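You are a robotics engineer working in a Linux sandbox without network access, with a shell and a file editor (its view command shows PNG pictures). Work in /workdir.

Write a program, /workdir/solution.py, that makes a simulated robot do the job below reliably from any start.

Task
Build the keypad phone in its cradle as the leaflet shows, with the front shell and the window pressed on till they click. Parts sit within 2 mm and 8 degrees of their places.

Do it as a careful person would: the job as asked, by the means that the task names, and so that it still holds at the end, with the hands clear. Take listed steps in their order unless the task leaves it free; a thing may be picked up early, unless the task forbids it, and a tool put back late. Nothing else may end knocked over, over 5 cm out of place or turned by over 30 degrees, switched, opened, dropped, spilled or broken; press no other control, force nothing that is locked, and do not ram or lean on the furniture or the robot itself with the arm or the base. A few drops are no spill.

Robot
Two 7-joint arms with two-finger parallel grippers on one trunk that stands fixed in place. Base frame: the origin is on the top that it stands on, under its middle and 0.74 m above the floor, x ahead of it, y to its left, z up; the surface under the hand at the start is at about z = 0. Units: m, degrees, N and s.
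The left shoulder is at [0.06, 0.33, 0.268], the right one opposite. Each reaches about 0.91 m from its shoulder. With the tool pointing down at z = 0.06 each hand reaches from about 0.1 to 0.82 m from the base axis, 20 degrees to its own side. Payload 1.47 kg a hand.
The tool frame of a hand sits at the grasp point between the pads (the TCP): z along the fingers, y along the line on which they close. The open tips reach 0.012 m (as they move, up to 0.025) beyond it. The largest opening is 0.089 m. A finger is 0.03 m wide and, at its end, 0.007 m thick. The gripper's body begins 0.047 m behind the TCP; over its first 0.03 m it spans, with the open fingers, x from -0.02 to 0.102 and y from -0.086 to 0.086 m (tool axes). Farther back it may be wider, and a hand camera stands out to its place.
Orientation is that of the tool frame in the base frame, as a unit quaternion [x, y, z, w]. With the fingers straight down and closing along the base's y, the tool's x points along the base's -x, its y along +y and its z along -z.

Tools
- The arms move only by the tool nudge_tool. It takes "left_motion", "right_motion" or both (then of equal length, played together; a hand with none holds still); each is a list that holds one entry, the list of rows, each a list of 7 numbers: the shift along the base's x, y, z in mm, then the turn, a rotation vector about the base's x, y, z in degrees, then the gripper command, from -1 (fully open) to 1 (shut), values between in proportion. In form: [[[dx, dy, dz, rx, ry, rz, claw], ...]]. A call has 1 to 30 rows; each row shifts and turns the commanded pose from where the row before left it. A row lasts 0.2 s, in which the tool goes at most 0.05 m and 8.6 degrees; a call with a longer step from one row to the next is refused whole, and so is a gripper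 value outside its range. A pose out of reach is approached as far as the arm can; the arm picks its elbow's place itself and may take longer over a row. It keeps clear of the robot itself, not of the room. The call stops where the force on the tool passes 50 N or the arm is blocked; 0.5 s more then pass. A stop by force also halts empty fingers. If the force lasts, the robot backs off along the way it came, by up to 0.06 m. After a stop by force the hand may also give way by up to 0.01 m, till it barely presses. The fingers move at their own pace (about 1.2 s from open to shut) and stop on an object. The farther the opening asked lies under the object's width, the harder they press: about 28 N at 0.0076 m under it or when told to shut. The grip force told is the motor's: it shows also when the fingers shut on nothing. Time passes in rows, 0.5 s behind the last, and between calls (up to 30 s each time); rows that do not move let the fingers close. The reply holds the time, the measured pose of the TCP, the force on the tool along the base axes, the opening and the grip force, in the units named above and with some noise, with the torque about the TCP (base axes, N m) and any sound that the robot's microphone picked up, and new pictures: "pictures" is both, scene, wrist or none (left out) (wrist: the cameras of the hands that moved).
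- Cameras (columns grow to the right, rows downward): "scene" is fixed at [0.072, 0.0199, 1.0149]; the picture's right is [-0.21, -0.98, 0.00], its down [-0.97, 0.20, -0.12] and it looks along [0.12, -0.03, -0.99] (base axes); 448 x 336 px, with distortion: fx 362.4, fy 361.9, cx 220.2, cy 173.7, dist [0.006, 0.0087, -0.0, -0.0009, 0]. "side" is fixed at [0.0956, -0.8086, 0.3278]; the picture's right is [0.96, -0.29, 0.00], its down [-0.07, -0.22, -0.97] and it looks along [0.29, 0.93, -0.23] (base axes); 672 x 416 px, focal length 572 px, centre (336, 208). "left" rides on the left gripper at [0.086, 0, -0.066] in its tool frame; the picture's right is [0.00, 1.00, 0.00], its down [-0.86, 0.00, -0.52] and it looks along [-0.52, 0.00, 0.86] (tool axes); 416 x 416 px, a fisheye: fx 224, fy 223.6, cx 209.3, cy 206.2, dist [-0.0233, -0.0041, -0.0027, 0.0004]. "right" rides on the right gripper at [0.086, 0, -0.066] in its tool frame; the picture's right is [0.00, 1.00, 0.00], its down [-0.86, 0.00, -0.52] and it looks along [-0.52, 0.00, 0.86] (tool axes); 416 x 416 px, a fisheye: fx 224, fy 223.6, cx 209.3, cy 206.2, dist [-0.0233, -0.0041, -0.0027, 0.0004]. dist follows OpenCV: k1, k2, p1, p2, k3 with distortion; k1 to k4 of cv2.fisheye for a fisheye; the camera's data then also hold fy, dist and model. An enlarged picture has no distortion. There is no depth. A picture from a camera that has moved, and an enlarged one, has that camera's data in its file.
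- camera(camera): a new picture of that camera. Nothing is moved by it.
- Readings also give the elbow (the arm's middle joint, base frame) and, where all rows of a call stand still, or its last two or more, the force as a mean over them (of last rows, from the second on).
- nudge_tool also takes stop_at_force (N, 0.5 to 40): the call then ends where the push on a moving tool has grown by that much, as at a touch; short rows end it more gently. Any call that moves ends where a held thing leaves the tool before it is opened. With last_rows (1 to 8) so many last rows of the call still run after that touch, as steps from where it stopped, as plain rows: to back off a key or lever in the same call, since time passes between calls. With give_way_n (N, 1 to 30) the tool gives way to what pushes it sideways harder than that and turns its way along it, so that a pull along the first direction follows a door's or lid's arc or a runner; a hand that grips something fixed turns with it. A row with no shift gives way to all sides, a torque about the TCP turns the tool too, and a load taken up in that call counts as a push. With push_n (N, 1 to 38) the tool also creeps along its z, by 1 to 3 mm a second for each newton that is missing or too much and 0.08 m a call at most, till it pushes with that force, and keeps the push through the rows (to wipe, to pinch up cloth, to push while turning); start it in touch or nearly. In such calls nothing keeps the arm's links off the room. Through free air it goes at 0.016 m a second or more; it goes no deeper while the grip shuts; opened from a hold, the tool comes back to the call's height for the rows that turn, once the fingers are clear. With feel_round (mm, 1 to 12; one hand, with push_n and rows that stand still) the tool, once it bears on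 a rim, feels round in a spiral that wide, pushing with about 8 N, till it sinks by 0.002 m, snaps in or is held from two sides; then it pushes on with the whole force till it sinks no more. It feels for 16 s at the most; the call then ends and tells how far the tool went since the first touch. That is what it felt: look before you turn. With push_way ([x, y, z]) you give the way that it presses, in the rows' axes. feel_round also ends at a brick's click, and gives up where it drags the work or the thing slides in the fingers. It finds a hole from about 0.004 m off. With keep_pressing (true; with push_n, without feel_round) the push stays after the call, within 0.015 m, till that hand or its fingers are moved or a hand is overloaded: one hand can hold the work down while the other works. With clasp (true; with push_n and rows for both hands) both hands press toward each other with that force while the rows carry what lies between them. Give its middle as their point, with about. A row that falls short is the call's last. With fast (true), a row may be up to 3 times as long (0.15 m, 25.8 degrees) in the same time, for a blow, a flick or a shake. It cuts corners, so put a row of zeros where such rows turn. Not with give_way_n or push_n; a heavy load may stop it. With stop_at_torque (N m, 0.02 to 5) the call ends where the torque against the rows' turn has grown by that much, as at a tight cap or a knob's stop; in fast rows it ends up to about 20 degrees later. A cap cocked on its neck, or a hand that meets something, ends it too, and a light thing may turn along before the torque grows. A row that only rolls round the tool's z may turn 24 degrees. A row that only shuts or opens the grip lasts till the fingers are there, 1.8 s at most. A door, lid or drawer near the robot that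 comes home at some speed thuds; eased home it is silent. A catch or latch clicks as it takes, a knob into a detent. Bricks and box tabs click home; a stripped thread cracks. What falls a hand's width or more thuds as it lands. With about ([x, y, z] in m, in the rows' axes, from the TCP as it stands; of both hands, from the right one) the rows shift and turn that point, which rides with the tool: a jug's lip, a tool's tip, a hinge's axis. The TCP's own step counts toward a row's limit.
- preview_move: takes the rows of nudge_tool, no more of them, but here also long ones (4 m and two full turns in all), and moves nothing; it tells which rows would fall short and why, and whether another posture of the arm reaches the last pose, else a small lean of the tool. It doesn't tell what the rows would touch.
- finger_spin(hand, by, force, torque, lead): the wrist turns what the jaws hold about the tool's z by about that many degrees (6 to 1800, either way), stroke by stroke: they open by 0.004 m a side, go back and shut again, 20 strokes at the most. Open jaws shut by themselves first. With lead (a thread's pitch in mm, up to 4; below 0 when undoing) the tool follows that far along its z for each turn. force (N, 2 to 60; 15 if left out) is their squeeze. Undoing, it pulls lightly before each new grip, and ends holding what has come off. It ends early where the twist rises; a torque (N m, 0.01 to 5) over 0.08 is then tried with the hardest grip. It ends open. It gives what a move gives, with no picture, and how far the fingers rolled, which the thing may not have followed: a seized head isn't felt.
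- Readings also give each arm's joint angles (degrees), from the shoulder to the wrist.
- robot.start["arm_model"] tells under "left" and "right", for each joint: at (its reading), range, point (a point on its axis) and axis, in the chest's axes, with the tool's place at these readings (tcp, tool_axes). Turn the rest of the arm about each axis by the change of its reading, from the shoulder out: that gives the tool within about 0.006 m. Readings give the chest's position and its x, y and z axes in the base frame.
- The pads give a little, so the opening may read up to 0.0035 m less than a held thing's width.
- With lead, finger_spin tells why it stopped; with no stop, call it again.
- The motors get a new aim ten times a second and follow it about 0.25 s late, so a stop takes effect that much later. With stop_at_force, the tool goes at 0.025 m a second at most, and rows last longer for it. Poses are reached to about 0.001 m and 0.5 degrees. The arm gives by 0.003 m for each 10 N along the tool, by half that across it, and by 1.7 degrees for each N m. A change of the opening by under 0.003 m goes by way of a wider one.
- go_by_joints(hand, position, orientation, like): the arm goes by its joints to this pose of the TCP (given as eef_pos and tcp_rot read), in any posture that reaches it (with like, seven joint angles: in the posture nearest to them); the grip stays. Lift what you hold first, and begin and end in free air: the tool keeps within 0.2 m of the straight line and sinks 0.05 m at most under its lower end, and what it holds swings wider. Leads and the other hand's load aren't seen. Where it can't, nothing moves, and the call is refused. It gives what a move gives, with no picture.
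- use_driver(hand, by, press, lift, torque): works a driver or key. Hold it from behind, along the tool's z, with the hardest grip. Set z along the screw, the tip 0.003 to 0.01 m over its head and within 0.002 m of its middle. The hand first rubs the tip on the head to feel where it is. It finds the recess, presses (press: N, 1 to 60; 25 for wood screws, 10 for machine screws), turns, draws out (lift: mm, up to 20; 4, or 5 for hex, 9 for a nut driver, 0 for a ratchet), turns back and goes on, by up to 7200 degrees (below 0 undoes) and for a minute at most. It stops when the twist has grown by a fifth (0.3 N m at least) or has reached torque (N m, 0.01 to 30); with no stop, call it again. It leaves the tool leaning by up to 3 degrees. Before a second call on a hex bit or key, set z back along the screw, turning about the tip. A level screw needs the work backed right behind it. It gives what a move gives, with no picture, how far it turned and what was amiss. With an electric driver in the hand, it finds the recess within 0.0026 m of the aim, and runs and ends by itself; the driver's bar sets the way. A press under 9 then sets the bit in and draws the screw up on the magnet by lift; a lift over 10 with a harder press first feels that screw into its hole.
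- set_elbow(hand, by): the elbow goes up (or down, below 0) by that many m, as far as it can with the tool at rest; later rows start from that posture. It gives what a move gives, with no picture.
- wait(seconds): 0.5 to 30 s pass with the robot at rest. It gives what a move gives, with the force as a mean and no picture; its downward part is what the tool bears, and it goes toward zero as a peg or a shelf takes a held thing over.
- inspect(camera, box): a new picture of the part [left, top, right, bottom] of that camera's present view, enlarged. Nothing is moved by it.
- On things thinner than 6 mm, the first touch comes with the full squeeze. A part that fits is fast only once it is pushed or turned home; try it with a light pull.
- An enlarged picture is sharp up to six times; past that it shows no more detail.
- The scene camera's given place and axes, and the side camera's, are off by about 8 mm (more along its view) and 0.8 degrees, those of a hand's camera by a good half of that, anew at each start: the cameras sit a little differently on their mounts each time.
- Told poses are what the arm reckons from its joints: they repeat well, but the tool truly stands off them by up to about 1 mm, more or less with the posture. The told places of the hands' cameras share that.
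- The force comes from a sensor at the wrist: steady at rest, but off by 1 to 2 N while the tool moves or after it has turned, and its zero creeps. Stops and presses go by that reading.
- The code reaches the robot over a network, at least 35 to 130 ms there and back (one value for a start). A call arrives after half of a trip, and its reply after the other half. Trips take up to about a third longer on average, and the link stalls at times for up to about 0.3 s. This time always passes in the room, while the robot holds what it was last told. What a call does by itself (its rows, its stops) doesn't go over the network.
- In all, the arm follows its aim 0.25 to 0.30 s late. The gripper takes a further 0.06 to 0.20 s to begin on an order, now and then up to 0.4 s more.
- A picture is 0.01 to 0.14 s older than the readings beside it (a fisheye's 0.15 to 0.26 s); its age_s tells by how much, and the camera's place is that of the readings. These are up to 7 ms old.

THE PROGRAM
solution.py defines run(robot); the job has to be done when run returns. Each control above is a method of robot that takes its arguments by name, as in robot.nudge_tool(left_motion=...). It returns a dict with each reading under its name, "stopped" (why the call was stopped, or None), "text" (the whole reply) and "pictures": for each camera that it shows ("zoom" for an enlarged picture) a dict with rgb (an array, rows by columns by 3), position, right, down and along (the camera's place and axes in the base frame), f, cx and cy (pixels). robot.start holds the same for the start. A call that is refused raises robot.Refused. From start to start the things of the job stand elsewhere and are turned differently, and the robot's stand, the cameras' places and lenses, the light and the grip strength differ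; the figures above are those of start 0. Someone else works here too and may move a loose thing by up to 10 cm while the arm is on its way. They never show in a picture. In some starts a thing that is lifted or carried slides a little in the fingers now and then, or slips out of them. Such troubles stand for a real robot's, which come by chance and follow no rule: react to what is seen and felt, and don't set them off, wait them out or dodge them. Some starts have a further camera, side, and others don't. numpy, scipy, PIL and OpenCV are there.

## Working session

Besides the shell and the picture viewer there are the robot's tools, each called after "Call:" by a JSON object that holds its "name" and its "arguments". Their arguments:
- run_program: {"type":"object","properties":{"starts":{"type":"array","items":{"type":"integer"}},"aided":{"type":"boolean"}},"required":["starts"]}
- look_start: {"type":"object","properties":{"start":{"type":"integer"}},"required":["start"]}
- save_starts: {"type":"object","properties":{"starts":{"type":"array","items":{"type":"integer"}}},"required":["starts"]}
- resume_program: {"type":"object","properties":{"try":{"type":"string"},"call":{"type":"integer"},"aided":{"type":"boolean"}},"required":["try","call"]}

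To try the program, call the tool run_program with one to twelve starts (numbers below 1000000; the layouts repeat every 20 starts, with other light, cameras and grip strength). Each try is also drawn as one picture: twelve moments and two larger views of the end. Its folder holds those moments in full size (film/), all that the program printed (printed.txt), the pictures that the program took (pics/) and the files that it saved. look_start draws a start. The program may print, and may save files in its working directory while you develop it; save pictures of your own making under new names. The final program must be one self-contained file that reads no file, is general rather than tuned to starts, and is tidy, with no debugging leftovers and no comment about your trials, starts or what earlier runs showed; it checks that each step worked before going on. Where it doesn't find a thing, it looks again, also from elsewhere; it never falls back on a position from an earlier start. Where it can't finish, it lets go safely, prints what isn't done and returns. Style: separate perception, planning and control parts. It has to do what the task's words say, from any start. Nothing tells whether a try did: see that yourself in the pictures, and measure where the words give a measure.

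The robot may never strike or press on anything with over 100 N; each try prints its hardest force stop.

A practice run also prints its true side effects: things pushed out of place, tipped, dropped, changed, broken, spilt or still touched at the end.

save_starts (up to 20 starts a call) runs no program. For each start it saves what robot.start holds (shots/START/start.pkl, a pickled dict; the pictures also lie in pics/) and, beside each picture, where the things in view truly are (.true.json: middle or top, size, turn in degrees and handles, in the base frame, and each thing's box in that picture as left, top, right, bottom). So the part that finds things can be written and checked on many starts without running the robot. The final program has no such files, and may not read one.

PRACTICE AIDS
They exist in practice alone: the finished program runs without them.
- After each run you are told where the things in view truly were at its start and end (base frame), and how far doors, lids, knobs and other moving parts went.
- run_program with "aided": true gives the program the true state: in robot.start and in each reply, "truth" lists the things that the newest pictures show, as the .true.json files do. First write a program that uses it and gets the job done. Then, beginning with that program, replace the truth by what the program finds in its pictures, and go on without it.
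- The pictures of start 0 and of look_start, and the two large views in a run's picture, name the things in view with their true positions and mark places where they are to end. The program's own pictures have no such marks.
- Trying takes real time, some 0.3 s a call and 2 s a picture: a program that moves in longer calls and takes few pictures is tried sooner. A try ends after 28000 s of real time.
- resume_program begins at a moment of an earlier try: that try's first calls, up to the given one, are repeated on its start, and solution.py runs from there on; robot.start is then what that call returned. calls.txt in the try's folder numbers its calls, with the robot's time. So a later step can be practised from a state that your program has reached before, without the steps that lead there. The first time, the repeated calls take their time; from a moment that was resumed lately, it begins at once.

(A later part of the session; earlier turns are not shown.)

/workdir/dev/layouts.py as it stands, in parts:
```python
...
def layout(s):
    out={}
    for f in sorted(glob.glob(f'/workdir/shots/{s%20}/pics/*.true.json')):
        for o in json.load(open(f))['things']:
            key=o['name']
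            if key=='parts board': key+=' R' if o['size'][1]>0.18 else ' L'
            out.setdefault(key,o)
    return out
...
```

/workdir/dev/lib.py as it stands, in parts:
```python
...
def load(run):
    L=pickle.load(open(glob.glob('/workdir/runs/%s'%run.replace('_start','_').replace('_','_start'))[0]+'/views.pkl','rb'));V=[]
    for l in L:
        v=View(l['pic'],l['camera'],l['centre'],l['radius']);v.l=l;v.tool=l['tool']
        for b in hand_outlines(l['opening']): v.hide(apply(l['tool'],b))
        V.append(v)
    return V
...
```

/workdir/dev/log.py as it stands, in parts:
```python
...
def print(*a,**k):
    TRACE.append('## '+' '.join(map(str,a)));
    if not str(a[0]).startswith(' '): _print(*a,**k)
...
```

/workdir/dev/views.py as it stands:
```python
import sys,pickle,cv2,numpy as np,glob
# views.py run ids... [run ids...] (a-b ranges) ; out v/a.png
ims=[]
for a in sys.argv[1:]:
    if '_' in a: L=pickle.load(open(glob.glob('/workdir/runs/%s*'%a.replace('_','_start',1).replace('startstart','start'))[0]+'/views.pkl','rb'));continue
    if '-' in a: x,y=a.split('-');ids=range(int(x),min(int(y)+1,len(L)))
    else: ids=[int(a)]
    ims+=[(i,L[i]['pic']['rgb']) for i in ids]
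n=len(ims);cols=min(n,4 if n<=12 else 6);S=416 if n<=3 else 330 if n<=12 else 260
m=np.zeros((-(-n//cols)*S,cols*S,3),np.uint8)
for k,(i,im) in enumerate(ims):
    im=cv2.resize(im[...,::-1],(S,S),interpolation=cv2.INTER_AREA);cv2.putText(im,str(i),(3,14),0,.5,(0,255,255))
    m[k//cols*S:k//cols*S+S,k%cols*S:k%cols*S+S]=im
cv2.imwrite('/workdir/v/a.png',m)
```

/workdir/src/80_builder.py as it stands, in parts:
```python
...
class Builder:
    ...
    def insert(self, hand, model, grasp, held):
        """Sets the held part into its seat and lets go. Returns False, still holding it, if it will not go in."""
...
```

```bash
cd /workdir && cat dev/log.py && cat dev/lib.py | head -70 && ls runs/017_start36 && ls shots/16 shots/16/pics
```

```text
import pickle,time,sys
np.set_printoptions(suppress=True,linewidth=200,precision=2)
LOG=[];TRACE=[];T0=time.time();TRUTH={}
TN={'battery':'grey battery','display':'small display'}
def desc(T): return '%s y%.1f t%.1f'%(T[:3,3].round(1),yaw_of(T),tilt_of(T))
def tru(m):
    o=TRUTH.get(TN.get(m.name,m.name))
    return '' if o is None else 'TRUE %d,%d,%d y%d t%d'%(*np.round(np.array(o['centre'])*1000),o['yaw'],o['tilt'])
_print=print
def print(*a,**k):
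    TRACE.append('## '+' '.join(map(str,a)));
    if not str(a[0]).startswith(' '): _print(*a,**k)
def wrap_(cls,name,after,before=None):
    f=getattr(cls,name)
    def g(self,*a,**k):
        if before: before(self,*a,**k)
        r=f(self,*a,**k)
        if after: after(r,self,*a,**k)
        return r
    setattr(cls,name,g)
def _call(r,h,c,**k):
    for o in r.get('truth') or []: TRUTH[o['name']]=o
    if c=='inspect': h.raw=r['pictures']['zoom'];return
    if c=='wait': return
    s=h.side;rows=k.get(s+'_motion',[[[0]*7]])[0]
    TRACE.append('%.0f %s %s %s %s pos %s F %s open %.1f/%.1f g%.0f %s %s'%(r['t'],s[0],c[:5],np.sum(rows,axis=0)[:3].round(1),{a:b for a,b in k.items() if a in('push_n','stop_at_force')} or '',(1000*np.array(r[s+'_eef_pos'])).round(1),r[s+'_ft_force'],1000*r[s+'_opening'],h.asked_opening,r[s+'_finger_force'],(r['stopped'] or '')[:75],r.get('heard') or ''))
    if r.get('heard'): print('   heard',r['heard'])
wrap_(Hand,'call',_call)
def _view(v,h,centre,radius):
    LOG.append(dict(pic={k:h.raw[k] for k in('rgb','f','cx','cy')},camera=v.camera,tool=h.tool,opening=h.opening,side=h.side,centre=np.array(centre),radius=radius,truth=dict(TRUTH)))
wrap_(Hand,'view',_view)
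_bf=best_fit;LAST=[0]
def best_fit(*a,**k):
    r=_bf(*a,**k);LAST[0]=r[1]
    if len(a)>3 and a[3]==(3,3,0,0.2,0.2,3):
        t=LOG[-1]['tool'];print('   v%d in hand %.2f'%(len(LOG)-1,r[1]),difference(inverse(t)@r[0],inverse(t)@a[2][0]).round(1),tru(a[1]),'exp',apply(a[2][0],a[1].top/2).round(1))
    if len(a[0])==1: LOG[-1].setdefault('fits',[]).append((a[1].name,a[2][0],r[0]))
    return r
_me=measure
def measure(*a):
    r=_me(*a);LAST[0]=r[1];return r
wrap_(Bench,'measure',lambda r,b,m,n:print('   v%d measured'%(len(LOG)-1),m.name,b.active.side,'%.2f'%LAST[0],'NONE near %s'%n[:3,3].round() if r is None else desc(r),tru(m)),lambda *a:LAST.__setitem__(0,0))
wrap_(Bench,'confirm',lambda r,b,h,m,T:print('   v%d confirm %.2f'%(len(LOG)-1,LAST[0]),difference(r,T)[[0,1,5]].round(1)))
wrap_(Bench,'sight_seat',lambda r,b,h,m,T:print('   v%d seat %.2f'%(len(LOG)-1,LAST[0]),difference(h.phone,h.old)[[0,1,5]].round(1)),lambda b,h,m,T:setattr(h,'old',h.phone))
wrap_(Bench,'calibrate',lambda r,b,h:print('   v%d calibrated'%(len(LOG)-1),h.side,desc(h.phone)))
wrap_(Bench,'find_leaflet',lambda r,b:print('   v%d cradle'%(len(LOG)-1),desc(b.cradle),'leaflet',desc(b.room.leaflet)))
def _sv(r,b):
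    out=[]
    for m in SEATS:
        o=TRUTH.get(TN.get(m.name,m.name))
        if m not in b.lying: out.append(m.name+' MISSING')
        elif o and np.linalg.norm(1000*np.array(o['centre'][:2])-b.lying[m][:2,3])>6: out.append(m.name+' OFF '+desc(b.lying[m])+tru(m))
    print('   v%d survey'%(len(LOG)-1),out,[desc(b.lying[m]) for m in PARTS_BOARDS if m in b.lying])
wrap_(Bench,'survey',_sv)
wrap_(Builder,'install',None,lambda b,m:print('   ===== %s t=%.0f real %.0f'%(m.name,b.bench.active.reply['t'],time.time()-T0)))
def _pl(r,b,m):
    h,g=r;b.g=g;print('   plan',h.side,'cost %.1f w%.0f bite %.1f drop %.1f off %.0f tilt %.0f'%(g.cost,g.width,g.bite,g.drop,apply(inverse(g.tool),m.top)[0],180-tilt_of(g.tool)),g.seat_yaw)
wrap_(Builder,'plan',_pl)
def _fl(r,h,goal,step=1.0):
    if (step==1 or r) and sys._getframe(2).f_code.co_name!='touch': print('   feel',r,difference(h.tool,goal)[:3].round(1))
wrap_(Hand,'feel',_fl)
wrap_(Hand,'grip',lambda r,h,*a,**k:print('   grip %.1f %.0fN'%(h.opening,h.reply[h.side+'_finger_force']),k or ''))
_tc=Builder.touch
def touch(*a):
    r=_tc(*a);print('   touch %.1f'%r);return r
Builder.touch=staticmethod(touch)
def _st(r,h,goal,s,u=9):
    if u<9: print('   settle',r,len(TRACE)-h.n0,difference(h.tool,goal)[:3].round(1))
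wrap_(Hand,'settle',_st,lambda h,*a:setattr(h,'n0',len(TRACE)))
Mishap.__init__=lambda s,*a:(Exception.__init__(s,*a),print('   !',str(a[0])[:50]))[0]
wrap_(Builder,'coax',None,lambda b,h,m:print('coax',m.name,difference(b.bench.seat(h,m,like=b.bench.lying[m]),b.bench.lying[m]).round(1)))
wrap_(Bench,'is_at_seat',lambda r,b,h,m,w:w[0]==1.5 and print('   off',difference(b.seat(h,m,like=b.lying[m]),b.lying[m])[[0,1,5]].round(1)))
wrap_(Builder,'lay_down',lambda r,b,h,m,*a:print('laid down',m.name))
wrap_(Builder,'press_home',lambda r,b,h,m:print('   done',tru(m)))
_run=run
def run(robot):
    try: _run(robot)
    finally:
        pickle.dump(LOG,open('views.pkl','wb'));open('trace.txt','w').write('\n'.join(TRACE)+'\n');_print('real',round(time.time()-T0))
import glob,sys,pickle,time
sys.path.insert(0,'/workdir/dev')
for f in sorted(glob.glob('/workdir/src/*.py')): exec(compile(open(f).read(),f,'exec'))
from layouts import layout
np.set_printoptions(suppress=True,linewidth=200,precision=2)
def true_leaflet(s):
    o=layout(s)['leaflet'];return flat(*np.array(o['centre'][:2])*1000,0,o['yaw']+90)@pose((-96.5,0,0))@turn(Y,-55)
def arms_of(st):
    chest=frame(1000*np.array(st['chest position']),st['chest axes'])
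    return [Arm(st['arm_model'][k],chest) for k in('left','right')]
def load(run):
    L=pickle.load(open(glob.glob('/workdir/runs/%s'%run.replace('_start','_').replace('_','_start'))[0]+'/views.pkl','rb'));V=[]
    for l in L:
        v=View(l['pic'],l['camera'],l['centre'],l['radius']);v.l=l;v.tool=l['tool']
        for b in hand_outlines(l['opening']): v.hide(apply(l['tool'],b))
        V.append(v)
    return V
def draw(view,items,sc=2,reach=0.6):
    im=(view.rgb*(0.6+0.4*view.visible[...,None])*1.2).clip(0,255).astype(np.uint8)[...,::-1]
    im=cv2.resize(im,None,fx=sc,fy=sc,interpolation=cv2.INTER_CUBIC)
    for model,T in items:
        e=Edges(view,model,T,reach)
        for p,m in zip(view.project(apply(T,e.points)),e.misses(T)):
            cv2.circle(im,tuple(np.round((p+.5)*sc-.5).astype(int).tolist()),1,(0,255,0) if abs(m)<1 else (0,0,255),-1)
    return im
def show(ims,cols=3,out='a'):
    H=max(i.shape[0] for i in ims);W=max(i.shape[1] for i in ims);m=np.zeros((-(-len(ims)//cols)*H,min(cols,len(ims))*W,3),np.uint8)
    for k,i in enumerate(ims): m[k//cols*H:k//cols*H+i.shape[0],k%cols*W:k%cols*W+i.shape[1]]=i
    cv2.imwrite(f'/workdir/v/{out}.png',m)
NAMES={'back shell':BACK_SHELL,'vibration motor':MOTOR,'camera module':CAMERA,'loudspeaker':LOUDSPEAKER,'antenna block':ANTENNA,'grey battery':BATTERY,'earpiece':EARPIECE,'main board':MAIN_BOARD,'front shell':FRONT_SHELL,'display window':WINDOW,'small display':DISPLAY,'key mat':KEY_MAT}
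def truth_of(s): return {NAMES[n]:flat(*np.array(o['centre'][:2])*1000,o['foot_top_z'][0]*1000,o['yaw']) for n,o in layout(s).items() if n in NAMES}
def desc(T): return '%s y%.1f t%.1f'%(T[:3,3],yaw_of(T),tilt_of(T))
import re
BYNAME={m.name:m for m in SEATS}
def pairs(run):
    out=[];last=None
    for l in open(glob.glob('/workdir/runs/%s'%run.replace('_start','_').replace('_','_start'))[0]+'/printed.txt'):
        g=re.match(r' *\[view (\d+)',l)
        if g: last=int(g[1])
        g=re.match(r'measured ([a-z ]+) (left|right)',l)
        if g: out.append((BYNAME[g[1]],last-1))
    return out
calls.txt
film
film.png
pics
printed.txt
solution.py
trace.txt
views.pkl
shots/16:
pics
start.pkl

shots/16/pics:
000_left.json
000_left.png
000_left.true.json
000_right.json
000_right.png
000_right.true.json
000_scene.json
000_scene.png
000_scene.true.json
000_side.json
000_side.png
000_side.true.json
```

View /workdir/runs/017_start36/film.png

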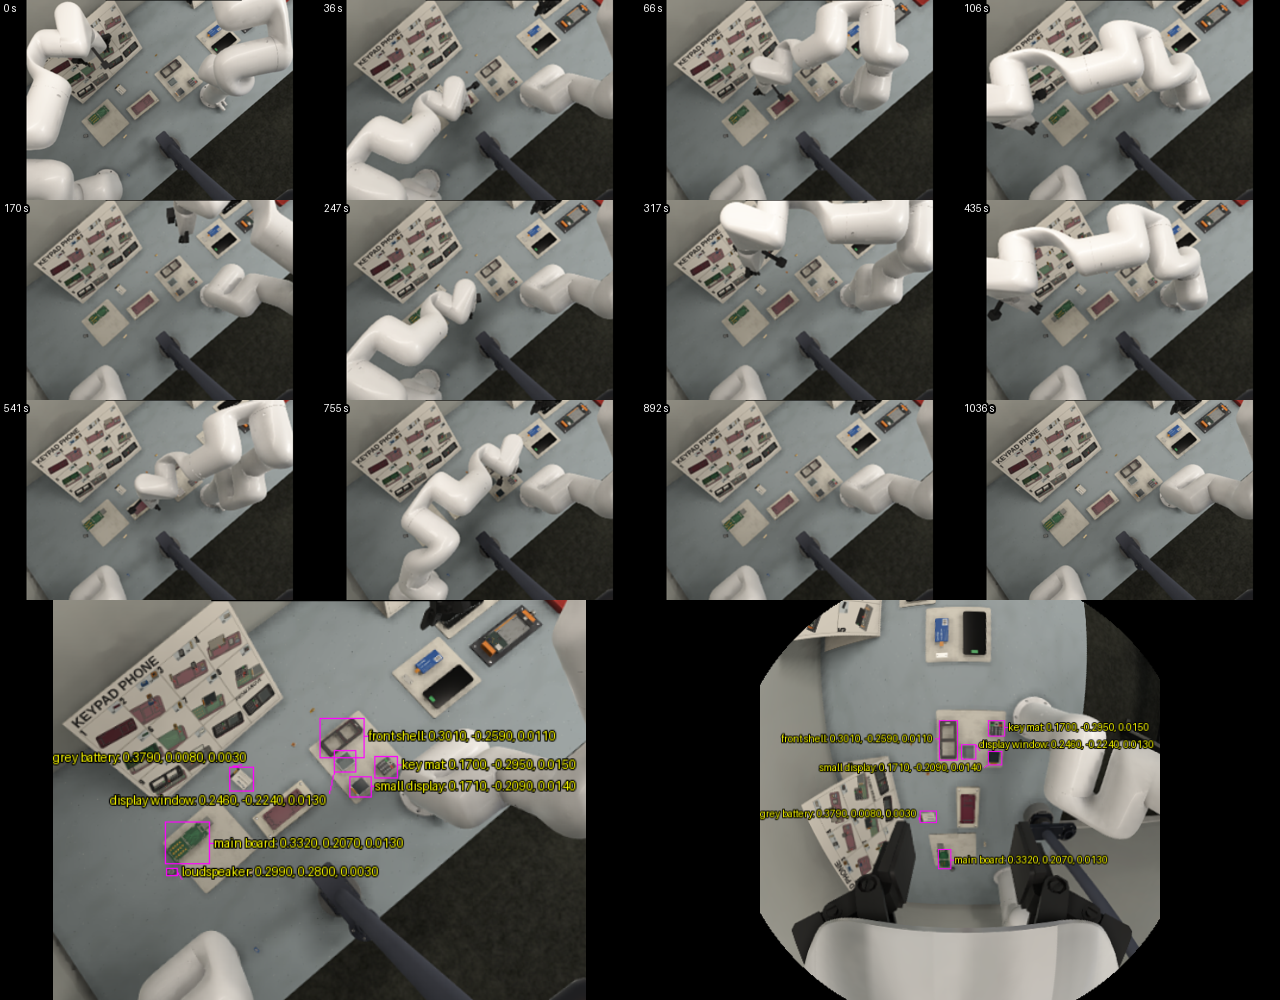

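```bash
cd /workdir && sed -i 's/^def _pl(r,b,m):/def _pl(r,b,m,*_):/' dev/log.py && cat > /tmp/a.py <<'E'
exec(open('/workdir/dev/lib.py').read())
V=load('017_36')
print(len(V))
for i,v in enumerate(V):
    if 'vibration motor' in v.l['truth']:
        print(i,v.l['truth']['vibration motor']);break
else: print('never')
print(list(V[-1].l['truth']))
print({k:(np.round(np.array(o['centre'])*1000)) for k,o in layout(16).items()})
E
python3 /tmp/a.py; grep '^##' runs/017_start36/trace.txt | head -40 | cut -c1-200
```

```text
399
35 {'name': 'vibration motor', 'centre': [0.024, 0.23, 0.003], 'size': [0.013, 0.006, 0.005], 'yaw': -173.0, 'tilt': 0, 'foot_top_z': [0.0, 0.005]}
['antenna block', 'loudspeaker', 'camera module', 'grey battery', 'main board', 'key mat', 'small display', 'earpiece', 'front shell', 'display window', 'connector bracket', 'new battery', 'parts board', 'new screen', 'leaflet', 'back shell', 'vibration motor']
{'antenna block': array([176., 133.,   3.]), 'loudspeaker': array([300., 280.,   3.]), 'camera module': array([ 366., -153.,    3.]), 'grey battery': array([379.,   8.,   3.]), 'main board': array([340., 170.,  13.]), 'key mat': array([ 176., -299.,   15.]), 'small display': array([ 176., -214.,   14.]), 'earpiece': array([ 409., -250.,    2.]), 'front shell': array([ 301., -259.,   11.]), 'display window': array([ 240., -219.,   13.]), 'leaflet': array([557.,   1., 133.]), 'parts board R': array([ 238., -259.,    6.]), 'connector bracket': array([ 315., -499.,    7.]), 'back shell': array([243., -30.,  18.]), 'new battery': array([ 315., -567.,   14.]), 'parts board L': array([292., 167.,   6.])}
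##    v2 cradle [246.4 -37.5  12. ] y-89.8 t0.0 leaflet [462.4 -13.5   0. ] y6.0 t55.0
##    feel True [ 0.1 -0.5  4.3]
##    v8 calibrated left [243.1 -29.9  12.3] y-90.0 t0.0
##    feel True [-0.1  0.4  4.5]
##    v14 calibrated right [243.5 -29.6  12.5] y-90.2 t0.0
##    v44 survey ['vibration motor OFF [ 314.  -500.5    5. ] y0.0 t0.0TRUE 24,230,3 y-173 t0', 'display window OFF [ 237.4 -208.4    0. ] y89.8 t0.0TRUE 240,-219,13 y-90 t0'] ['[292.5 168.    0. ] y3
##    ===== vibration motor t=107 real 552
##    v45 measured vibration motor right 0.00 NONE near [ 314. -500.    5.] TRUE 24,230,3 y-173 t0
##    v56 measured vibration motor right 0.00 NONE near [ 225. -506.    5.] TRUE 24,230,3 y-173 t0
##    v58 measured vibration motor right 0.26 NONE near [ 316. -528.    5.] TRUE 24,230,3 y-173 t0
##    v60 measured vibration motor right 0.23 NONE near [ 327. -542.    5.] TRUE 24,230,3 y-173 t0
##    v61 measured vibration motor right 0.00 NONE near [ 260. -499.    5.] TRUE 24,230,3 y-173 t0
##    v72 measured vibration motor right 0.00 NONE near [ 204. -498.    5.] TRUE 24,230,3 y-173 t0
##    v73 measured vibration motor right 0.00 NONE near [ 349. -475.    5.] TRUE 24,230,3 y-173 t0
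##    v74 measured vibration motor right 0.00 NONE near [ 196. -475.    5.] TRUE 24,230,3 y-173 t0
##    v75 measured vibration motor left 0.00 NONE near [ 173. -188.    5.] TRUE 24,230,3 y-173 t0
##    v86 measured vibration motor left 0.00 NONE near [ 324. -170.    5.] TRUE 24,230,3 y-173 t0
##    v87 measured vibration motor left 0.00 NONE near [ 548. -234.    5.] TRUE 24,230,3 y-173 t0
##    v89 measured vibration motor left 0.23 NONE near [282. -91.   5.] TRUE 24,230,3 y-173 t0
##    v91 measured vibration motor left 0.22 NONE near [360.  26.   5.] TRUE 24,230,3 y-173 t0
##    v103 measured vibration motor left 0.23 NONE near [359.  26.   5.] TRUE 24,230,3 y-173 t0
##    v104 measured vibration motor left 0.00 NONE near [375.  28.   5.] TRUE 24,230,3 y-173 t0
##    v105 measured vibration motor left 0.00 NONE near [221.  51.   5.] TRUE 24,230,3 y-173 t0
##    v107 measured vibration motor left 0.29 NONE near [269.  51.   5.] TRUE 24,230,3 y-173 t0
##    v118 measured vibration motor right 0.00 NONE near [ 225. -506.    5.] TRUE 24,230,3 y-173 t0
##    v120 measured vibration motor right 0.23 NONE near [ 326. -541.    5.] TRUE 24,230,3 y-173 t0
##    v122 measured vibration motor right 0.34 NONE near [ 316. -528.    5.] TRUE 24,230,3 y-173 t0
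##    v123 measured vibration motor right 0.00 NONE near [ 260. -498.    5.] TRUE 24,230,3 y-173 t0
##    v134 measured vibration motor right 0.00 NONE near [ 230. -511.    5.] TRUE 24,230,3 y-173 t0
##    v135 measured vibration motor left 0.00 NONE near [ 173. -188.    5.] TRUE 24,230,3 y-173 t0
##    v136 measured vibration motor right 0.00 NONE near [ 258. -498.    5.] TRUE 24,230,3 y-173 t0
##    v137 measured vibration motor right 0.00 NONE near [ 204. -499.    5.] TRUE 24,230,3 y-173 t0
##    v148 measured vibration motor left 0.00 NONE near [ 193. -217.    5.] TRUE 24,230,3 y-173 t0
##    v149 measured vibration motor left 0.00 NONE near [ 323. -170.    5.] TRUE 24,230,3 y-173 t0
##    v150 measured vibration motor left 0.00 NONE near [ 156. -169.    5.] TRUE 24,230,3 y-173 t0
##    v151 measured vibration motor left 0.00 NONE near [ 159. -235.    5.] TRUE 24,230,3 y-173 t0
##    v163 measured vibration motor left 0.31 NONE near [353.  25.   5.] TRUE 24,230,3 y-173 t0
##    v165 measured vibration motor left 0.20 NONE near [215.  52.   5.] TRUE 24,230,3 y-173 t0
##    v166 measured vibration motor left 0.00 NONE near [359. 259.   5.] TRUE 24,230,3 y-173 t0
##    v167 measured vibration motor right 0.00 NONE near [217. 251.   5.] TRUE 24,230,3 y-173 t0
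```

```bash
cd /workdir && cat dev/layouts.py && cat > dev/mergetruth.py <<'E'
import glob,pickle,re,json,sys
sys.path.insert(0,'/workdir/dev')
out={}
for d in sorted(glob.glob('/workdir/runs/*_start*')):
    s=int(d.split('start')[1])%20
    try: L=pickle.load(open(d+'/views.pkl','rb'))
    except Exception: continue
    seen={}
    for l in L[:46]:
        for k,o in (l.get('truth') or {}).items(): seen.setdefault(k,o)
    for k,o in seen.items():
        if k!='parts board': out.setdefault(s,{}).setdefault(k,o)
json.dump(out,open('/workdir/dev/extra.json','w'))
E
python3 dev/mergetruth.py; cat > /tmp/a.py <<'E'
exec(open('/workdir/dev/lib.py').read())
import json
ex=json.load(open('/workdir/dev/extra.json'))
for s in range(20):
    L={**ex.get(str(s),{}),**layout(s)}
    print(s,' '.join('%s:%s'%(n[:3],'??' if n not in L else '%d,%d'%tuple(np.array(L[n]['centre'][:2])*1000)) for n in ['back shell','vibration motor','camera module','loudspeaker','antenna block','grey battery','earpiece']))
E
python3 /tmp/a.py; cat src/50_arms.py
```

```text
import json,pickle,glob
def layout(s):
    out={}
    for f in sorted(glob.glob(f'/workdir/shots/{s%20}/pics/*.true.json')):
        for o in json.load(open(f))['things']:
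            key=o['name']
            if key=='parts board': key+=' R' if o['size'][1]>0.18 else ' L'
            out.setdefault(key,o)
    return out
if __name__=='__main__':
    for s in range(20):
        L=layout(s);d=pickle.load(open(f'/workdir/shots/{s}/start.pkl','rb'))
        f=lambda n:'%d,%d,%d/%d'%(*[round(c*1000) for c in L[n]['centre']],L[n]['yaw'])+('t%d'%L[n]['tilt'] if L[n]['tilt'] else '') if n in L else '--'
        print(s,' | '.join(k[:4]+' '+f(n) for k,n in [('sh','back shell'),('mot','vibration motor'),('cam','camera module'),('spk','loudspeaker'),('ant','antenna block'),('bat','grey battery'),('ear','earpiece'),('mb','main board'),('fs','front shell'),('L','parts board L'),('R','parts board R'),('leaf','leaflet')]))
        print('    ',[round(x*1000) for x in d['left_eef_pos']],[round(x*1000) for x in d['right_eef_pos']],d['chest position'],d['chest axes'][0], set(L)-{'back shell','vibration motor','camera module','loudspeaker','antenna block','grey battery','earpiece','main board','front shell','parts board L','parts board R','leaflet','key mat','small display','display window'})
0 bac:293,20 vib:365,181 cam:416,50 lou:439,12 ant:173,205 gre:296,310 ear:405,-31
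1 bac:293,-80 vib:320,148 cam:389,-54 lou:303,-171 ant:277,154 gre:188,224 ear:292,3
2 bac:293,120 vib:348,10 cam:311,231 lou:415,213 ant:212,87 gre:219,152 ear:233,40
3 bac:243,120 vib:174,110 cam:371,441 lou:144,179 ant:239,449 gre:187,480 ear:376,69
4 bac:293,20 vib:249,349 cam:213,193 lou:200,303 ant:61,129 gre:331,245 ear:432,-31
5 bac:293,20 vib:143,50 cam:195,271 lou:298,182 ant:252,237 gre:379,-18 ear:153,21
6 bac:293,20 vib:372,19 cam:297,199 lou:269,337 ant:344,78 gre:178,-4 ear:210,-85
7 bac:243,-80 vib:135,198 cam:333,309 lou:337,207 ant:108,20 gre:377,-82 ear:174,-59
8 bac:293,120 vib:447,-64 cam:422,85 lou:248,158 ant:194,100 gre:249,227 ear:445,201
9 bac:243,-30 vib:315,-74 cam:326,257 lou:159,253 ant:249,241 gre:337,35 ear:346,-38
10 bac:293,20 vib:416,75 cam:410,-36 lou:112,98 ant:461,199 gre:149,223 ear:297,-342
11 bac:243,-80 vib:294,101 cam:188,-121 lou:120,82 ant:99,22 gre:353,-68 ear:102,-197
12 bac:293,-80 vib:340,-4 cam:233,-63 lou:525,150 ant:239,-16 gre:295,267 ear:332,-168
13 bac:293,20 vib:377,-25 cam:156,253 lou:148,-34 ant:190,337 gre:430,306 ear:94,-139
14 bac:293,20 vib:377,4 cam:368,151 lou:286,371 ant:273,202 gre:321,287 ear:426,39
15 bac:293,-80 vib:407,167 cam:75,232 lou:350,169 ant:143,147 gre:124,84 ear:294,-428
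16 bac:243,-30 vib:24,230 cam:366,-153 lou:300,280 ant:176,133 gre:379,8 ear:409,-250
17 bac:293,320 vib:227,373 cam:339,396 lou:426,463 ant:169,527 gre:363,621 ear:343,298
18 bac:293,20 vib:371,181 cam:441,197 lou:221,96 ant:304,280 gre:377,-16 ear:425,1
19 bac:293,20 vib:426,9 cam:446,79 lou:136,240 ant:346,228 gre:380,27 ear:313,-67
# --------------------------------------------------------------------------------------
# Planning: postures and ways of the arms
# --------------------------------------------------------------------------------------

WRIST_TO_TOOL = 247
CAMERA_ON_TOOL = (86, 0, -66)
FULL_OPENING = 88.9
FINGER_WIDTH = 30
LOWEST_TRAVEL = 58              # of the tool; the fingertips then clear all that lies about


def tip_reach(opening):
    """How far the fingertips reach beyond the tool's origin; they open along an arc."""
    return np.interp(opening, (0, 5.9, 17.8, 36, 52.8, 70.7, 88.9), (24.35, 24.75, 24.95, 24.4, 22.2, 18.2, 12.3))


def hovering(goal):
    """The pose straight above the goal at which the hand can travel."""
    return moved(goal, Z * max(LOWEST_TRAVEL + 5 - goal[2, 3], 16))


def hand_spheres(opening):
    """Spheres (x, y, z, radius) that hold the fingers, the gripper, its camera and the wrist."""
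    fingers = [(0, side * (opening / 2 + out), z, radius) for side in (-1, 1)
               for out, z, radius in ((0, 10, 17), (10, -25, 22), (12, -65, 32))]
    return np.array(fingers + [(86, 0, -72, 24), (55, 0, -95, 20), (-8, 0, -105, 50),
                               (0, 0, -160, 45), (0, 0, -205, 48), (0, 0, -250, 55)], float)


def hand_outlines(opening):
    """The corners of boxes that hold what the hand's camera sees of the hand itself."""
    tip, gap = tip_reach(opening), opening / 2
    boxes = [((-20, 22), (-60, 60), (-80, -45))]
    for side in (-1, 1):
        boxes += [((-15.5, 15.5), (side * (gap - 0.7), side * (gap + 8)), (tip - 65, tip + 0.5)),
                  ((-9, 9), (side * gap, side * (gap + 14)), (tip - 65, tip - 8)),
                  ((-15.5, 15.5), (side * gap, side * (gap + 40)), (-70, tip - 42))]
    return [np.array(list(itertools.product(*box))) for box in boxes]


class Arm:
    """The kinematics of an arm that keeps its elbow straight above the line to its wrist."""

    def __init__(self, model, chest):
        self.readings = np.array(model["at"], float)
        self.low, self.high = np.array(model["range"], float).T + [[4], [-4]]
        self.low[5], self.high[5] = 10, 135          # the wrist neither straight nor folded up
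        self.points = apply(chest, 1000 * np.array(model["point"]))
        self.axes = unit(np.array(model["axis"], float)) @ chest[:3, :3].T
        self.tool = chest @ frame(1000 * np.array(model["tcp"]), model["tool_axes"])
        self.shoulder = self.points[0]

    def placed(self, joints):
        """The joints' axes, a point on each, and the tool's pose."""
        T, axes, points = np.eye(4), [], []
        for axis, point, angle in zip(self.axes, self.points, joints - self.readings):
            step = turn(axis, angle)
            step[:3, 3] = point - step[:3, :3] @ point
            T = T @ step
            axes.append(T[:3, :3] @ axis)
            points.append(apply(T, point))
        return np.array(axes), np.array(points), T @ self.tool

    def joints_for(self, goal):
        """The joint angles that put the tool at the pose, or None."""
        x, y, _ = apply(goal, -WRIST_TO_TOOL * Z) - self.shoulder
        sense, azimuth = np.sign(self.axes[0, 2]), np.degrees(np.arctan2(y, x))
        roll = sense * (azimuth - yaw_of(goal @ FINGERS_DOWN)) - 180
        joints, free = np.array([sense * azimuth, 0, 0, 125, 0, 55, roll]), [0, 1, 3, 4, 5, 6]
        for _ in range(25):
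            axes, points, tool = self.placed(joints)
            error = difference(goal, tool) * (1, 1, 1, 5, 5, 5)
            if np.linalg.norm(error) < 0.2:
                joints[6] = wrap(joints[6])
                return joints if np.all((joints > self.low) & (joints < self.high)) else None
            jacobian = np.c_[np.radians(np.cross(axes, tool[:3, 3] - points)), 5 * axes][free]
            step = np.linalg.solve(jacobian @ jacobian.T + 0.05 * np.eye(6), jacobian @ error)
            joints[free] += step * min(1, 25 / np.abs(step).max())
        return None

    def spheres(self, joints, opening):
        """Spheres that hold the upper arm and forearm, spheres that hold the hand, and the tool's pose."""
        axes, points, tool = self.placed(joints)
        elbow, wrist = points[3], points[4]
        crook = wrist + axes[4] * ((elbow - wrist) @ axes[4])
        links = np.vstack([np.linspace(points[1], points[2], 5), elbow, np.linspace(crook, wrist, 6)])
        hand = hand_spheres(opening)
        hand[:, :3] = apply(tool, hand[:, :3])
        return np.c_[links, (100, 95, 85, 85, 85, 95, 70, 70, 70, 70, 66, 62)], hand, tool


def prism_distance(points, centre, size, radius, bottom, top):
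    sideways = Shape(centre, size, radius, []).distance(points)
    upward = np.maximum(bottom - points[:, 2], points[:, 2] - top)
    return np.hypot(np.maximum(sideways, 0), np.maximum(upward, 0))


def sphere_gap(some, others):
    return np.min(np.linalg.norm(some[:, None, :3] - others[:, :3], axis=2) - some[:, None, 3] - others[:, 3])


class Room:
    """What an arm has to keep clear of: the robot's own stand, the other arm and the leaflet."""

    CAMERA_STAND = [((0, 0), (110, 110), 55, 0, 80), ((-25, 0), (210, 56), 5, 82, 114),
                    ((-25, 0), (70, 40), 20, 110, 250), ((-90, 0), (130, 40), 20, 250, 700)]

    def __init__(self, arms):
        self.arms, self.leaflet = arms, None
        self.shunned = []           # (arm, pose) of moves that failed
        self.fixtures = self.CAMERA_STAND + [(arm.shoulder[:2], (width, width), width / 2, 0, top)
                                             for arm in arms for width, top in ((130, 14), (104, 330))]
        self.parked = {arm: np.concatenate(arm.spheres(arm.joints_for(self.parking(arm)), 40)[:2]) for arm in arms}

    @staticmethod
    def parking(arm):
        """A pose high before the arm's own shoulder, out of the other arm's way."""
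        x, y, z = arm.shoulder
        return flat(x + 200, y, z + 250, -90 * np.sign(y)) @ FINGERS_DOWN

    def leaflet_distance(self, points):
        """How far the points are from the leaflet and its stand, or from where it may be until it is found."""
        if self.leaflet is None:
            return np.maximum(380 - points[:, 0], points[:, 2] - 270)
        local = apply(inverse(self.leaflet), points)
        beyond = np.c_[local[:, 2], np.abs(local[:, 1]) - LEAFLET_SIZE[1] / 2, local[:, 0] - LEAFLET_SIZE[0]]
        return np.linalg.norm(np.maximum(beyond, 0), axis=1) - 4

    def distance(self, points):
        """How far the points are from all that stands still."""
        return np.min([self.leaflet_distance(points), *(prism_distance(points, *f) for f in self.fixtures)], axis=0)

    def is_clear(self, arm, joints, opening, margin=4, lowest=-np.inf):
        """Whether the arm touches nothing in this posture and keeps its elbow in."""
        links, hand, tool = arm.spheres(joints, opening)
        outward = links[:, 1] * np.sign(arm.shoulder[1])
        if tool[2, 3] < lowest or outward.max() > max(outward[0] + 95, outward[-1]):
            return False
        moving = np.r_[links[4:], hand]
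        other = next(spheres for owner, spheres in self.parked.items() if owner is not arm)
        return margin < min(np.min(self.distance(moving[:, :3]) - moving[:, 3]), sphere_gap(moving, other),
                            sphere_gap(hand, links[:3]), np.min(hand[6:, 2] - hand[6:, 3]) - 20)

    def posture(self, arm, goal, opening):
        """Joint angles at which the arm reaches the pose and touches nothing, or None."""
        if any(who is arm and np.all(np.abs(difference(T, goal)) < (12, 12, 12, 6, 6, 12)) for who, T in self.shunned):
            return None
        joints = arm.joints_for(goal)
        return joints if joints is not None and self.is_clear(arm, joints, opening) else None

    def route(self, arm, joints, goal, opening):
        """The lowest clear way to the goal, as (pose, joint angles) of each stop, or None."""
        start, last = arm.placed(joints)[2], self.posture(arm, goal, opening)
        if last is None:
            return None
        stops = [(start, joints), (goal, last)]
        lowest = min(LOWEST_TRAVEL, start[2, 3] - 2, goal[2, 3] - 2)

        @functools.cache
        def passable(a, b):
            first, second = stops[a][1], stops[b][1]
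            way = np.linspace(first, second, 3 + int(np.max(np.abs(second - first) / (2, 2, 2, 2, 4, 4, 10))))
            return all(self.is_clear(arm, between, opening, 0, lowest) for between in way[1:-1])

        if passable(0, 1):
            return stops[1:]
        for T in self.detours(arm, start, arm.placed((joints + last) / 2)[2], goal):
            between = self.posture(arm, T, opening)
            if between is not None:
                stops.append((T, between))

        def effort(way):
            return (sum(np.linalg.norm(stops[a][1] - stops[b][1]) + 20 for a, b in zip(way, way[1:]))
                    + 2 * max(stops[k][0][2, 3] for k in way))

        ways = [(0, *via, 1) for count in (1, 2) for via in itertools.permutations(range(2, len(stops)), count)]
        for way in sorted(ways, key=effort):
            if passable(*way[-2:]) and all(passable(a, b) for a, b in zip(way, way[1:])):
                return [stops[k] for k in way[1:]]
        return None

    @staticmethod
    def detours(arm, start, halfway, goal):
        """Poses to go by: above the ends, halfway, and in the free middle of the table."""
        level = max((start[2, 3] + goal[2, 3]) / 2, LOWEST_TRAVEL + 15)
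        for lift in (0, 30, 120, 260):
            yield moved(halfway, Z * (level + lift - halfway[2, 3]))
            for end in (start, goal):
                yield moved(end, Z * (lift + 15))
                for y in (0, 0.6 * arm.shoulder[1]):
                    yield flat(290, y, level + lift, yaw_of(end @ FINGERS_DOWN)) @ FINGERS_DOWN

    def viewpoint(self, arm, now, target, opening, earlier=(), distance=65, slant=0):
        """A clear pose, turned much like `now`, from which the hand's camera sees the target.

        It looks from about `slant` degrees off straight above, and from another side than
        the `earlier` views did.
        """
        choices = []
        places = [(115, 0), (85, 0), (45, 0), (0, 0), (95, 65), (95, -65)]
        for yaw, pitch, (ahead, aside), farther in itertools.product(
                range(-180, 180, 30), (0, -15, 20, 40), places, (0, 45, 130)):
            T = (flat(*target, yaw_of(now @ FINGERS_DOWN) + yaw) @ FINGERS_DOWN @ turn(Y, pitch)
                 @ pose((-ahead, aside, -distance - farther)))
            ray = unit(apply(T, CAMERA_ON_TOOL) - target)
            apart = min([40, *(angle_between(ray, view.camera[:3, 3] - target) for view in earlier)])
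            off_slant = abs(angle_between(ray, Z) * np.sign(ray[:2] @ T[:2, 0]) - slant)
            if T[2, 3] > LOWEST_TRAVEL and apart > 20:
                choices.append((abs(yaw) / 6 + abs(pitch) + abs(aside) / 5 + farther / 2 + off_slant - 2 * apart, T))
        choices.sort(key=lambda choice: choice[0])
        return next((T for _, T in choices if self.posture(arm, T, opening) is not None), None)
```

```bash
cd /workdir && cat src/55_grasps.py && cat dev/planall.py && python3 dev/views.py 017_36 35 34 36 37 38 39
```

```text
# --------------------------------------------------------------------------------------
# Planning: grasps
# --------------------------------------------------------------------------------------

ROOM_TO_PICK, ROOM_TO_RELEASE = 6, 4        # how much wider than a part the fingers open
BITE = 4.2                                  # how far below a part's top the fingertips should reach
CLEARANCE = 0.6                             # of opening fingers over the phone, which they would drag along


class Relief:
    """The height of everything near a place, widened by a margin."""

    HALF, STEP = 80, 0.5

    def __init__(self, centre, things, margin):
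        points = grid(centre, self.HALF, self.STEP)
        self.corner, self.heights = points[0, 0], np.zeros(points.shape[:2])
        for model, T in things.items():
            if np.linalg.norm(T[:2, 3] - centre[:2]) < model.radius + 1.5 * self.HALF:
                for solid in model.solids:
                    top = T @ pose(Z * solid.profile[0][1])
                    local = (points - top[:2, 3]) @ np.linalg.pinv(top[:2, :2]).T
                    heights = np.where(solid.distance(local) < margin, local @ top[2, :2] + top[2, 3], 0)
                    self.heights = np.maximum(self.heights, heights)

    def under(self, points):
        index = np.clip(np.round((points[:, :2] - self.corner) / self.STEP).astype(int), 0, len(self.heights) - 1)
        return self.heights[index[:, 0], index[:, 1]]

    def headroom(self, points):
        """How far the points can sink before one of them touches."""
        return np.min(points[:, 2] - self.under(points))


def finger_sweep(shut, opening):
    """Points on the fingers' ends and edges, in the tool's frame, between two openings."""
    half = FINGER_WIDTH / 2
    outline = [(x, 0) for x in np.linspace(-half, half, 31)]
    outline += itertools.product((-half, half), np.arange(1.5, 25, 1.5))
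    outline += [(x, 7) for x in np.linspace(-half, half, 11)]
    return np.array([(x, side * y, tip_reach(shut) - back) for x, back in outline for side in (-1, 1)
                     for y in np.linspace(shut / 2, opening / 2 + (6.5 if back < 7 else 12), 9)])


@dataclass
class Grasp:
    """A way to take a part: the tool's pose in the part's frame, the openings before and after,
    and how far the fingertips reach below the part's top.

    With a `seat_yaw` it can also set the part into its seat, turned so, from `drop` above it.
    """
    tool: np.ndarray
    opening: float
    width: float
    bite: float
    cost: float
    seat_yaw: float = None
    drop: float = 0.0


def pinches(model, T):
    """Frames between the highest points that fingers could pinch of the part, with y the line of
    closing. With each: the part's span along it, its width once the fingers have squared it, and
    how askew it lies to them."""
    for heading in range(0, 360, 15 if model.radius < 35 else 90):
        width, askew = model.size[1 - round(heading / 90) % 2], abs(wrap(heading, 90))
        if askew == 0:
            yield T @ pose(model.top, Z * heading), width, width, 0
        if askew <= 30 and askew + tilt_of(T) > 3:
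            level = flat(*apply(T, model.top), yaw_of(T) + heading)
            _, across, heights = apply(inverse(level) @ T, model.corners).T
            low, high = across.min(), across.max()
            height = min(0, heights[across < low + 0.8].max(), heights[across > high - 0.8].max())
            yield level @ pose((0, (low + high) / 2, height)), high - low, width, askew + 1


def grasps(model, T, others, seat):
    """The ways to take the part that lies at T among `others`, and to bring it to its seat if one is given."""
    here = Relief(T[:3, 3], others, 1.2)
    there = Relief(seat[:3, 3], others, 0.8) if seat is not None and tilt_of(T) < 0.1 else None
    deep, shallow, to_part = max(BITE, model.size[2] / 2), min(BITE, model.size[2] + 2.7), inverse(T)
    for middle, span, width, askew in (pinch for pinch in pinches(model, T) if pinch[1] < 70):
        opening = span + ROOM_TO_PICK
        closing, releasing = finger_sweep(width, opening), finger_sweep(width, width + ROOM_TO_RELEASE)
        for pitch in (0, 8, -8, 15, -15, 22, -22, 32, 45):
            seat_yaws = range(0, 360, model.symmetry) if there and askew == 0 and abs(pitch) < 20 else ()
            choices = {seat_yaw: [] for seat_yaw in (None, *seat_yaws)}
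            for offset in np.r_[0, np.outer((-1, 1), (2, 4, 6, 8, 9, 10, 11, 12, 13)).ravel()]:
                tool = middle @ FINGERS_DOWN @ turn(Y, pitch) @ pose((offset, 0, -tip_reach(width)))
                depth = min(deep, here.headroom(apply(tool, closing)) - 0.3)
                for seat_yaw in choices if depth > 0.3 else ():
                    bite, drop, cost = depth, 0, 10
                    if seat_yaw is not None:
                        free = there.headroom(apply(seat @ turn(Z, seat_yaw) @ to_part @ tool, releasing)) - CLEARANCE
                        bite = min(depth, max(free, shallow))
                        cost = drop = max(bite - free, 0)
                    cost += ((offset / 9) ** 2 + angle_between(tool[:3, 2], -Z) / 10 + askew / 10
                             + 0.5 * (width > min(model.size[:2])) + deep - bite + 6 * max(3.7 - bite, 0))
                    choices[seat_yaw].append(Grasp(to_part @ moved(tool, -Z * bite), opening, width, bite,
                                                   cost, seat_yaw, drop))
            yield from (min(found, key=lambda grasp: grasp.cost) for found in choices.values() if found)


def touching_opening(model):
    """How far apart the fingertips are when they lie on the part."""
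    return 37 if model is FRONT_SHELL else max(min(model.size[:2]) - 18, 0)


def touching(model, T, tool):
    """The tool's pose straight above or below the one given at which the fingertips lie on the part."""
    tips = finger_sweep(*[touching_opening(model)] * 2)
    return moved(tool, -Z * Relief(T[:3, 3], {model: T}, 0).headroom(apply(tool, tips)))


def pressing_poses(model, T, others):
    """Poses of the tool at which its fingertips lie on the part alone, with how far off its middle."""
    around, tips = Relief(T[:3, 3], others, 1.3), finger_sweep(*[touching_opening(model)] * 2)
    places = sorted((np.hypot(x, 3 * y), x, y) for x in range(-12, 13, 2) for y in range(-4, 5, 2))
    for heading in (0, 180, 90, 270):
        middle = touching(model, T, flat(*apply(T, model.top), yaw_of(T) + heading) @ FINGERS_DOWN)
        for aside, x, y in places:
            if around.headroom(apply(middle @ pose((x, y, 0)), tips)) > -0.2:
                yield aside, middle @ pose((x, y, 0))
                break


def resting_height(model, T, others):
    """The height of what a level part, seen at about the pose T, lies on."""
    relief = Relief(T[:3, 3], others, 0)
    heights = relief.under(grid(T[:3, 3], min(model.size[:2]) / 2, 1).reshape(-1, 2))
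    nearest = heights[np.argmin(np.abs(heights - T[2, 3]))]
    return nearest if T[2, 3] - nearest < 5 else T[2, 3]


def free_places(model, things, room, near):
    """Places on the bare table with room all round for the part, the nearest first."""
    points = grid(near, 300, 20).reshape(-1, 2)
    points = np.c_[points, np.zeros(len(points))]
    gaps = [room.distance(points) - 60]
    gaps += [solid.distance(apply(inverse(T), points)) for other, T in things.items() for solid in other.solids]
    shortfall = model.radius + 25 - np.min(gaps, axis=0)
    order = np.argsort(np.linalg.norm(points - near, axis=1) + 20 * np.maximum(shortfall, 0))
    return points[order[shortfall[order] < 18]]
exec(open('/workdir/dev/lib.py').read())
class R:
    Refused=Exception
def mk(s):
    r=R();r.start=pickle.load(open(f'/workdir/shots/{s}/start.pkl','rb'));b=Builder(r);B=b.bench;t=truth_of(s);L=layout(s)
    B.room.leaflet=true_leaflet(s);B.cradle=t[BACK_SHELL]
    for h in B.hands: h.phone=B.cradle
    B.active=B.hands[0]
    for m,T in t.items():
        if m is not BACK_SHELL: B.lying[m]=T
        if m in STANDS: B.lying[STANDS[m]]=flat(*T[:2,3],0,yaw_of(T))
    for m,k in zip(PARTS_BOARDS,('parts board L','parts board R')):
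        if k in L: B.lying[m]=flat(*np.array(L[k]['centre'][:2])*1000,0,L[k]['yaw'])
    return b
if __name__=='__main__':
  for s in map(int,sys.argv[1:]):
    b=mk(s);B=b.bench;out=[];t0=time.time()
    for m in SEATS:
        if m in B.lying:
            T=B.lying[m];vs=''
            for h in B.by_ease(T[:3,3]):
                g=B.room.viewpoint(h.arm,h.tool,T[:3,3]+m.top,60,slant=-12)
                if g is not None:
                    v=R();v.camera=g@pose(CAMERA_ON_TOOL);g2=B.room.viewpoint(h.arm,g,T[:3,3]+m.top,60,earlier=[v],slant=33)
                    vs=h.side[0]+('1' if g2 is None else '');break
            try: h,g=b.plan(m,B.seat(B.active,m));out.append('%s %s>%s w%.0f b%.1f d%.1f o%.0f p%.0f%s'%(m.name[:3],vs or 'NOVIEW',h.side[0],g.width,g.bite,g.drop,apply(inverse(g.tool),m.top)[0],180-tilt_of(g.tool),' ASIDE'*(g.seat_yaw is None)))
            except Mishap as e: out.append(str(e))
            B.lying.pop(m)
        b.pressing_pose(B.by_ease(B.cradle[:3,3])[0],m,B.seat(B.active,m))
        B.built[m]=inverse(B.cradle)@B.seat(B.active,m)
    print(s,round(time.time()-t0),' | '.join(out),flush=True)
```

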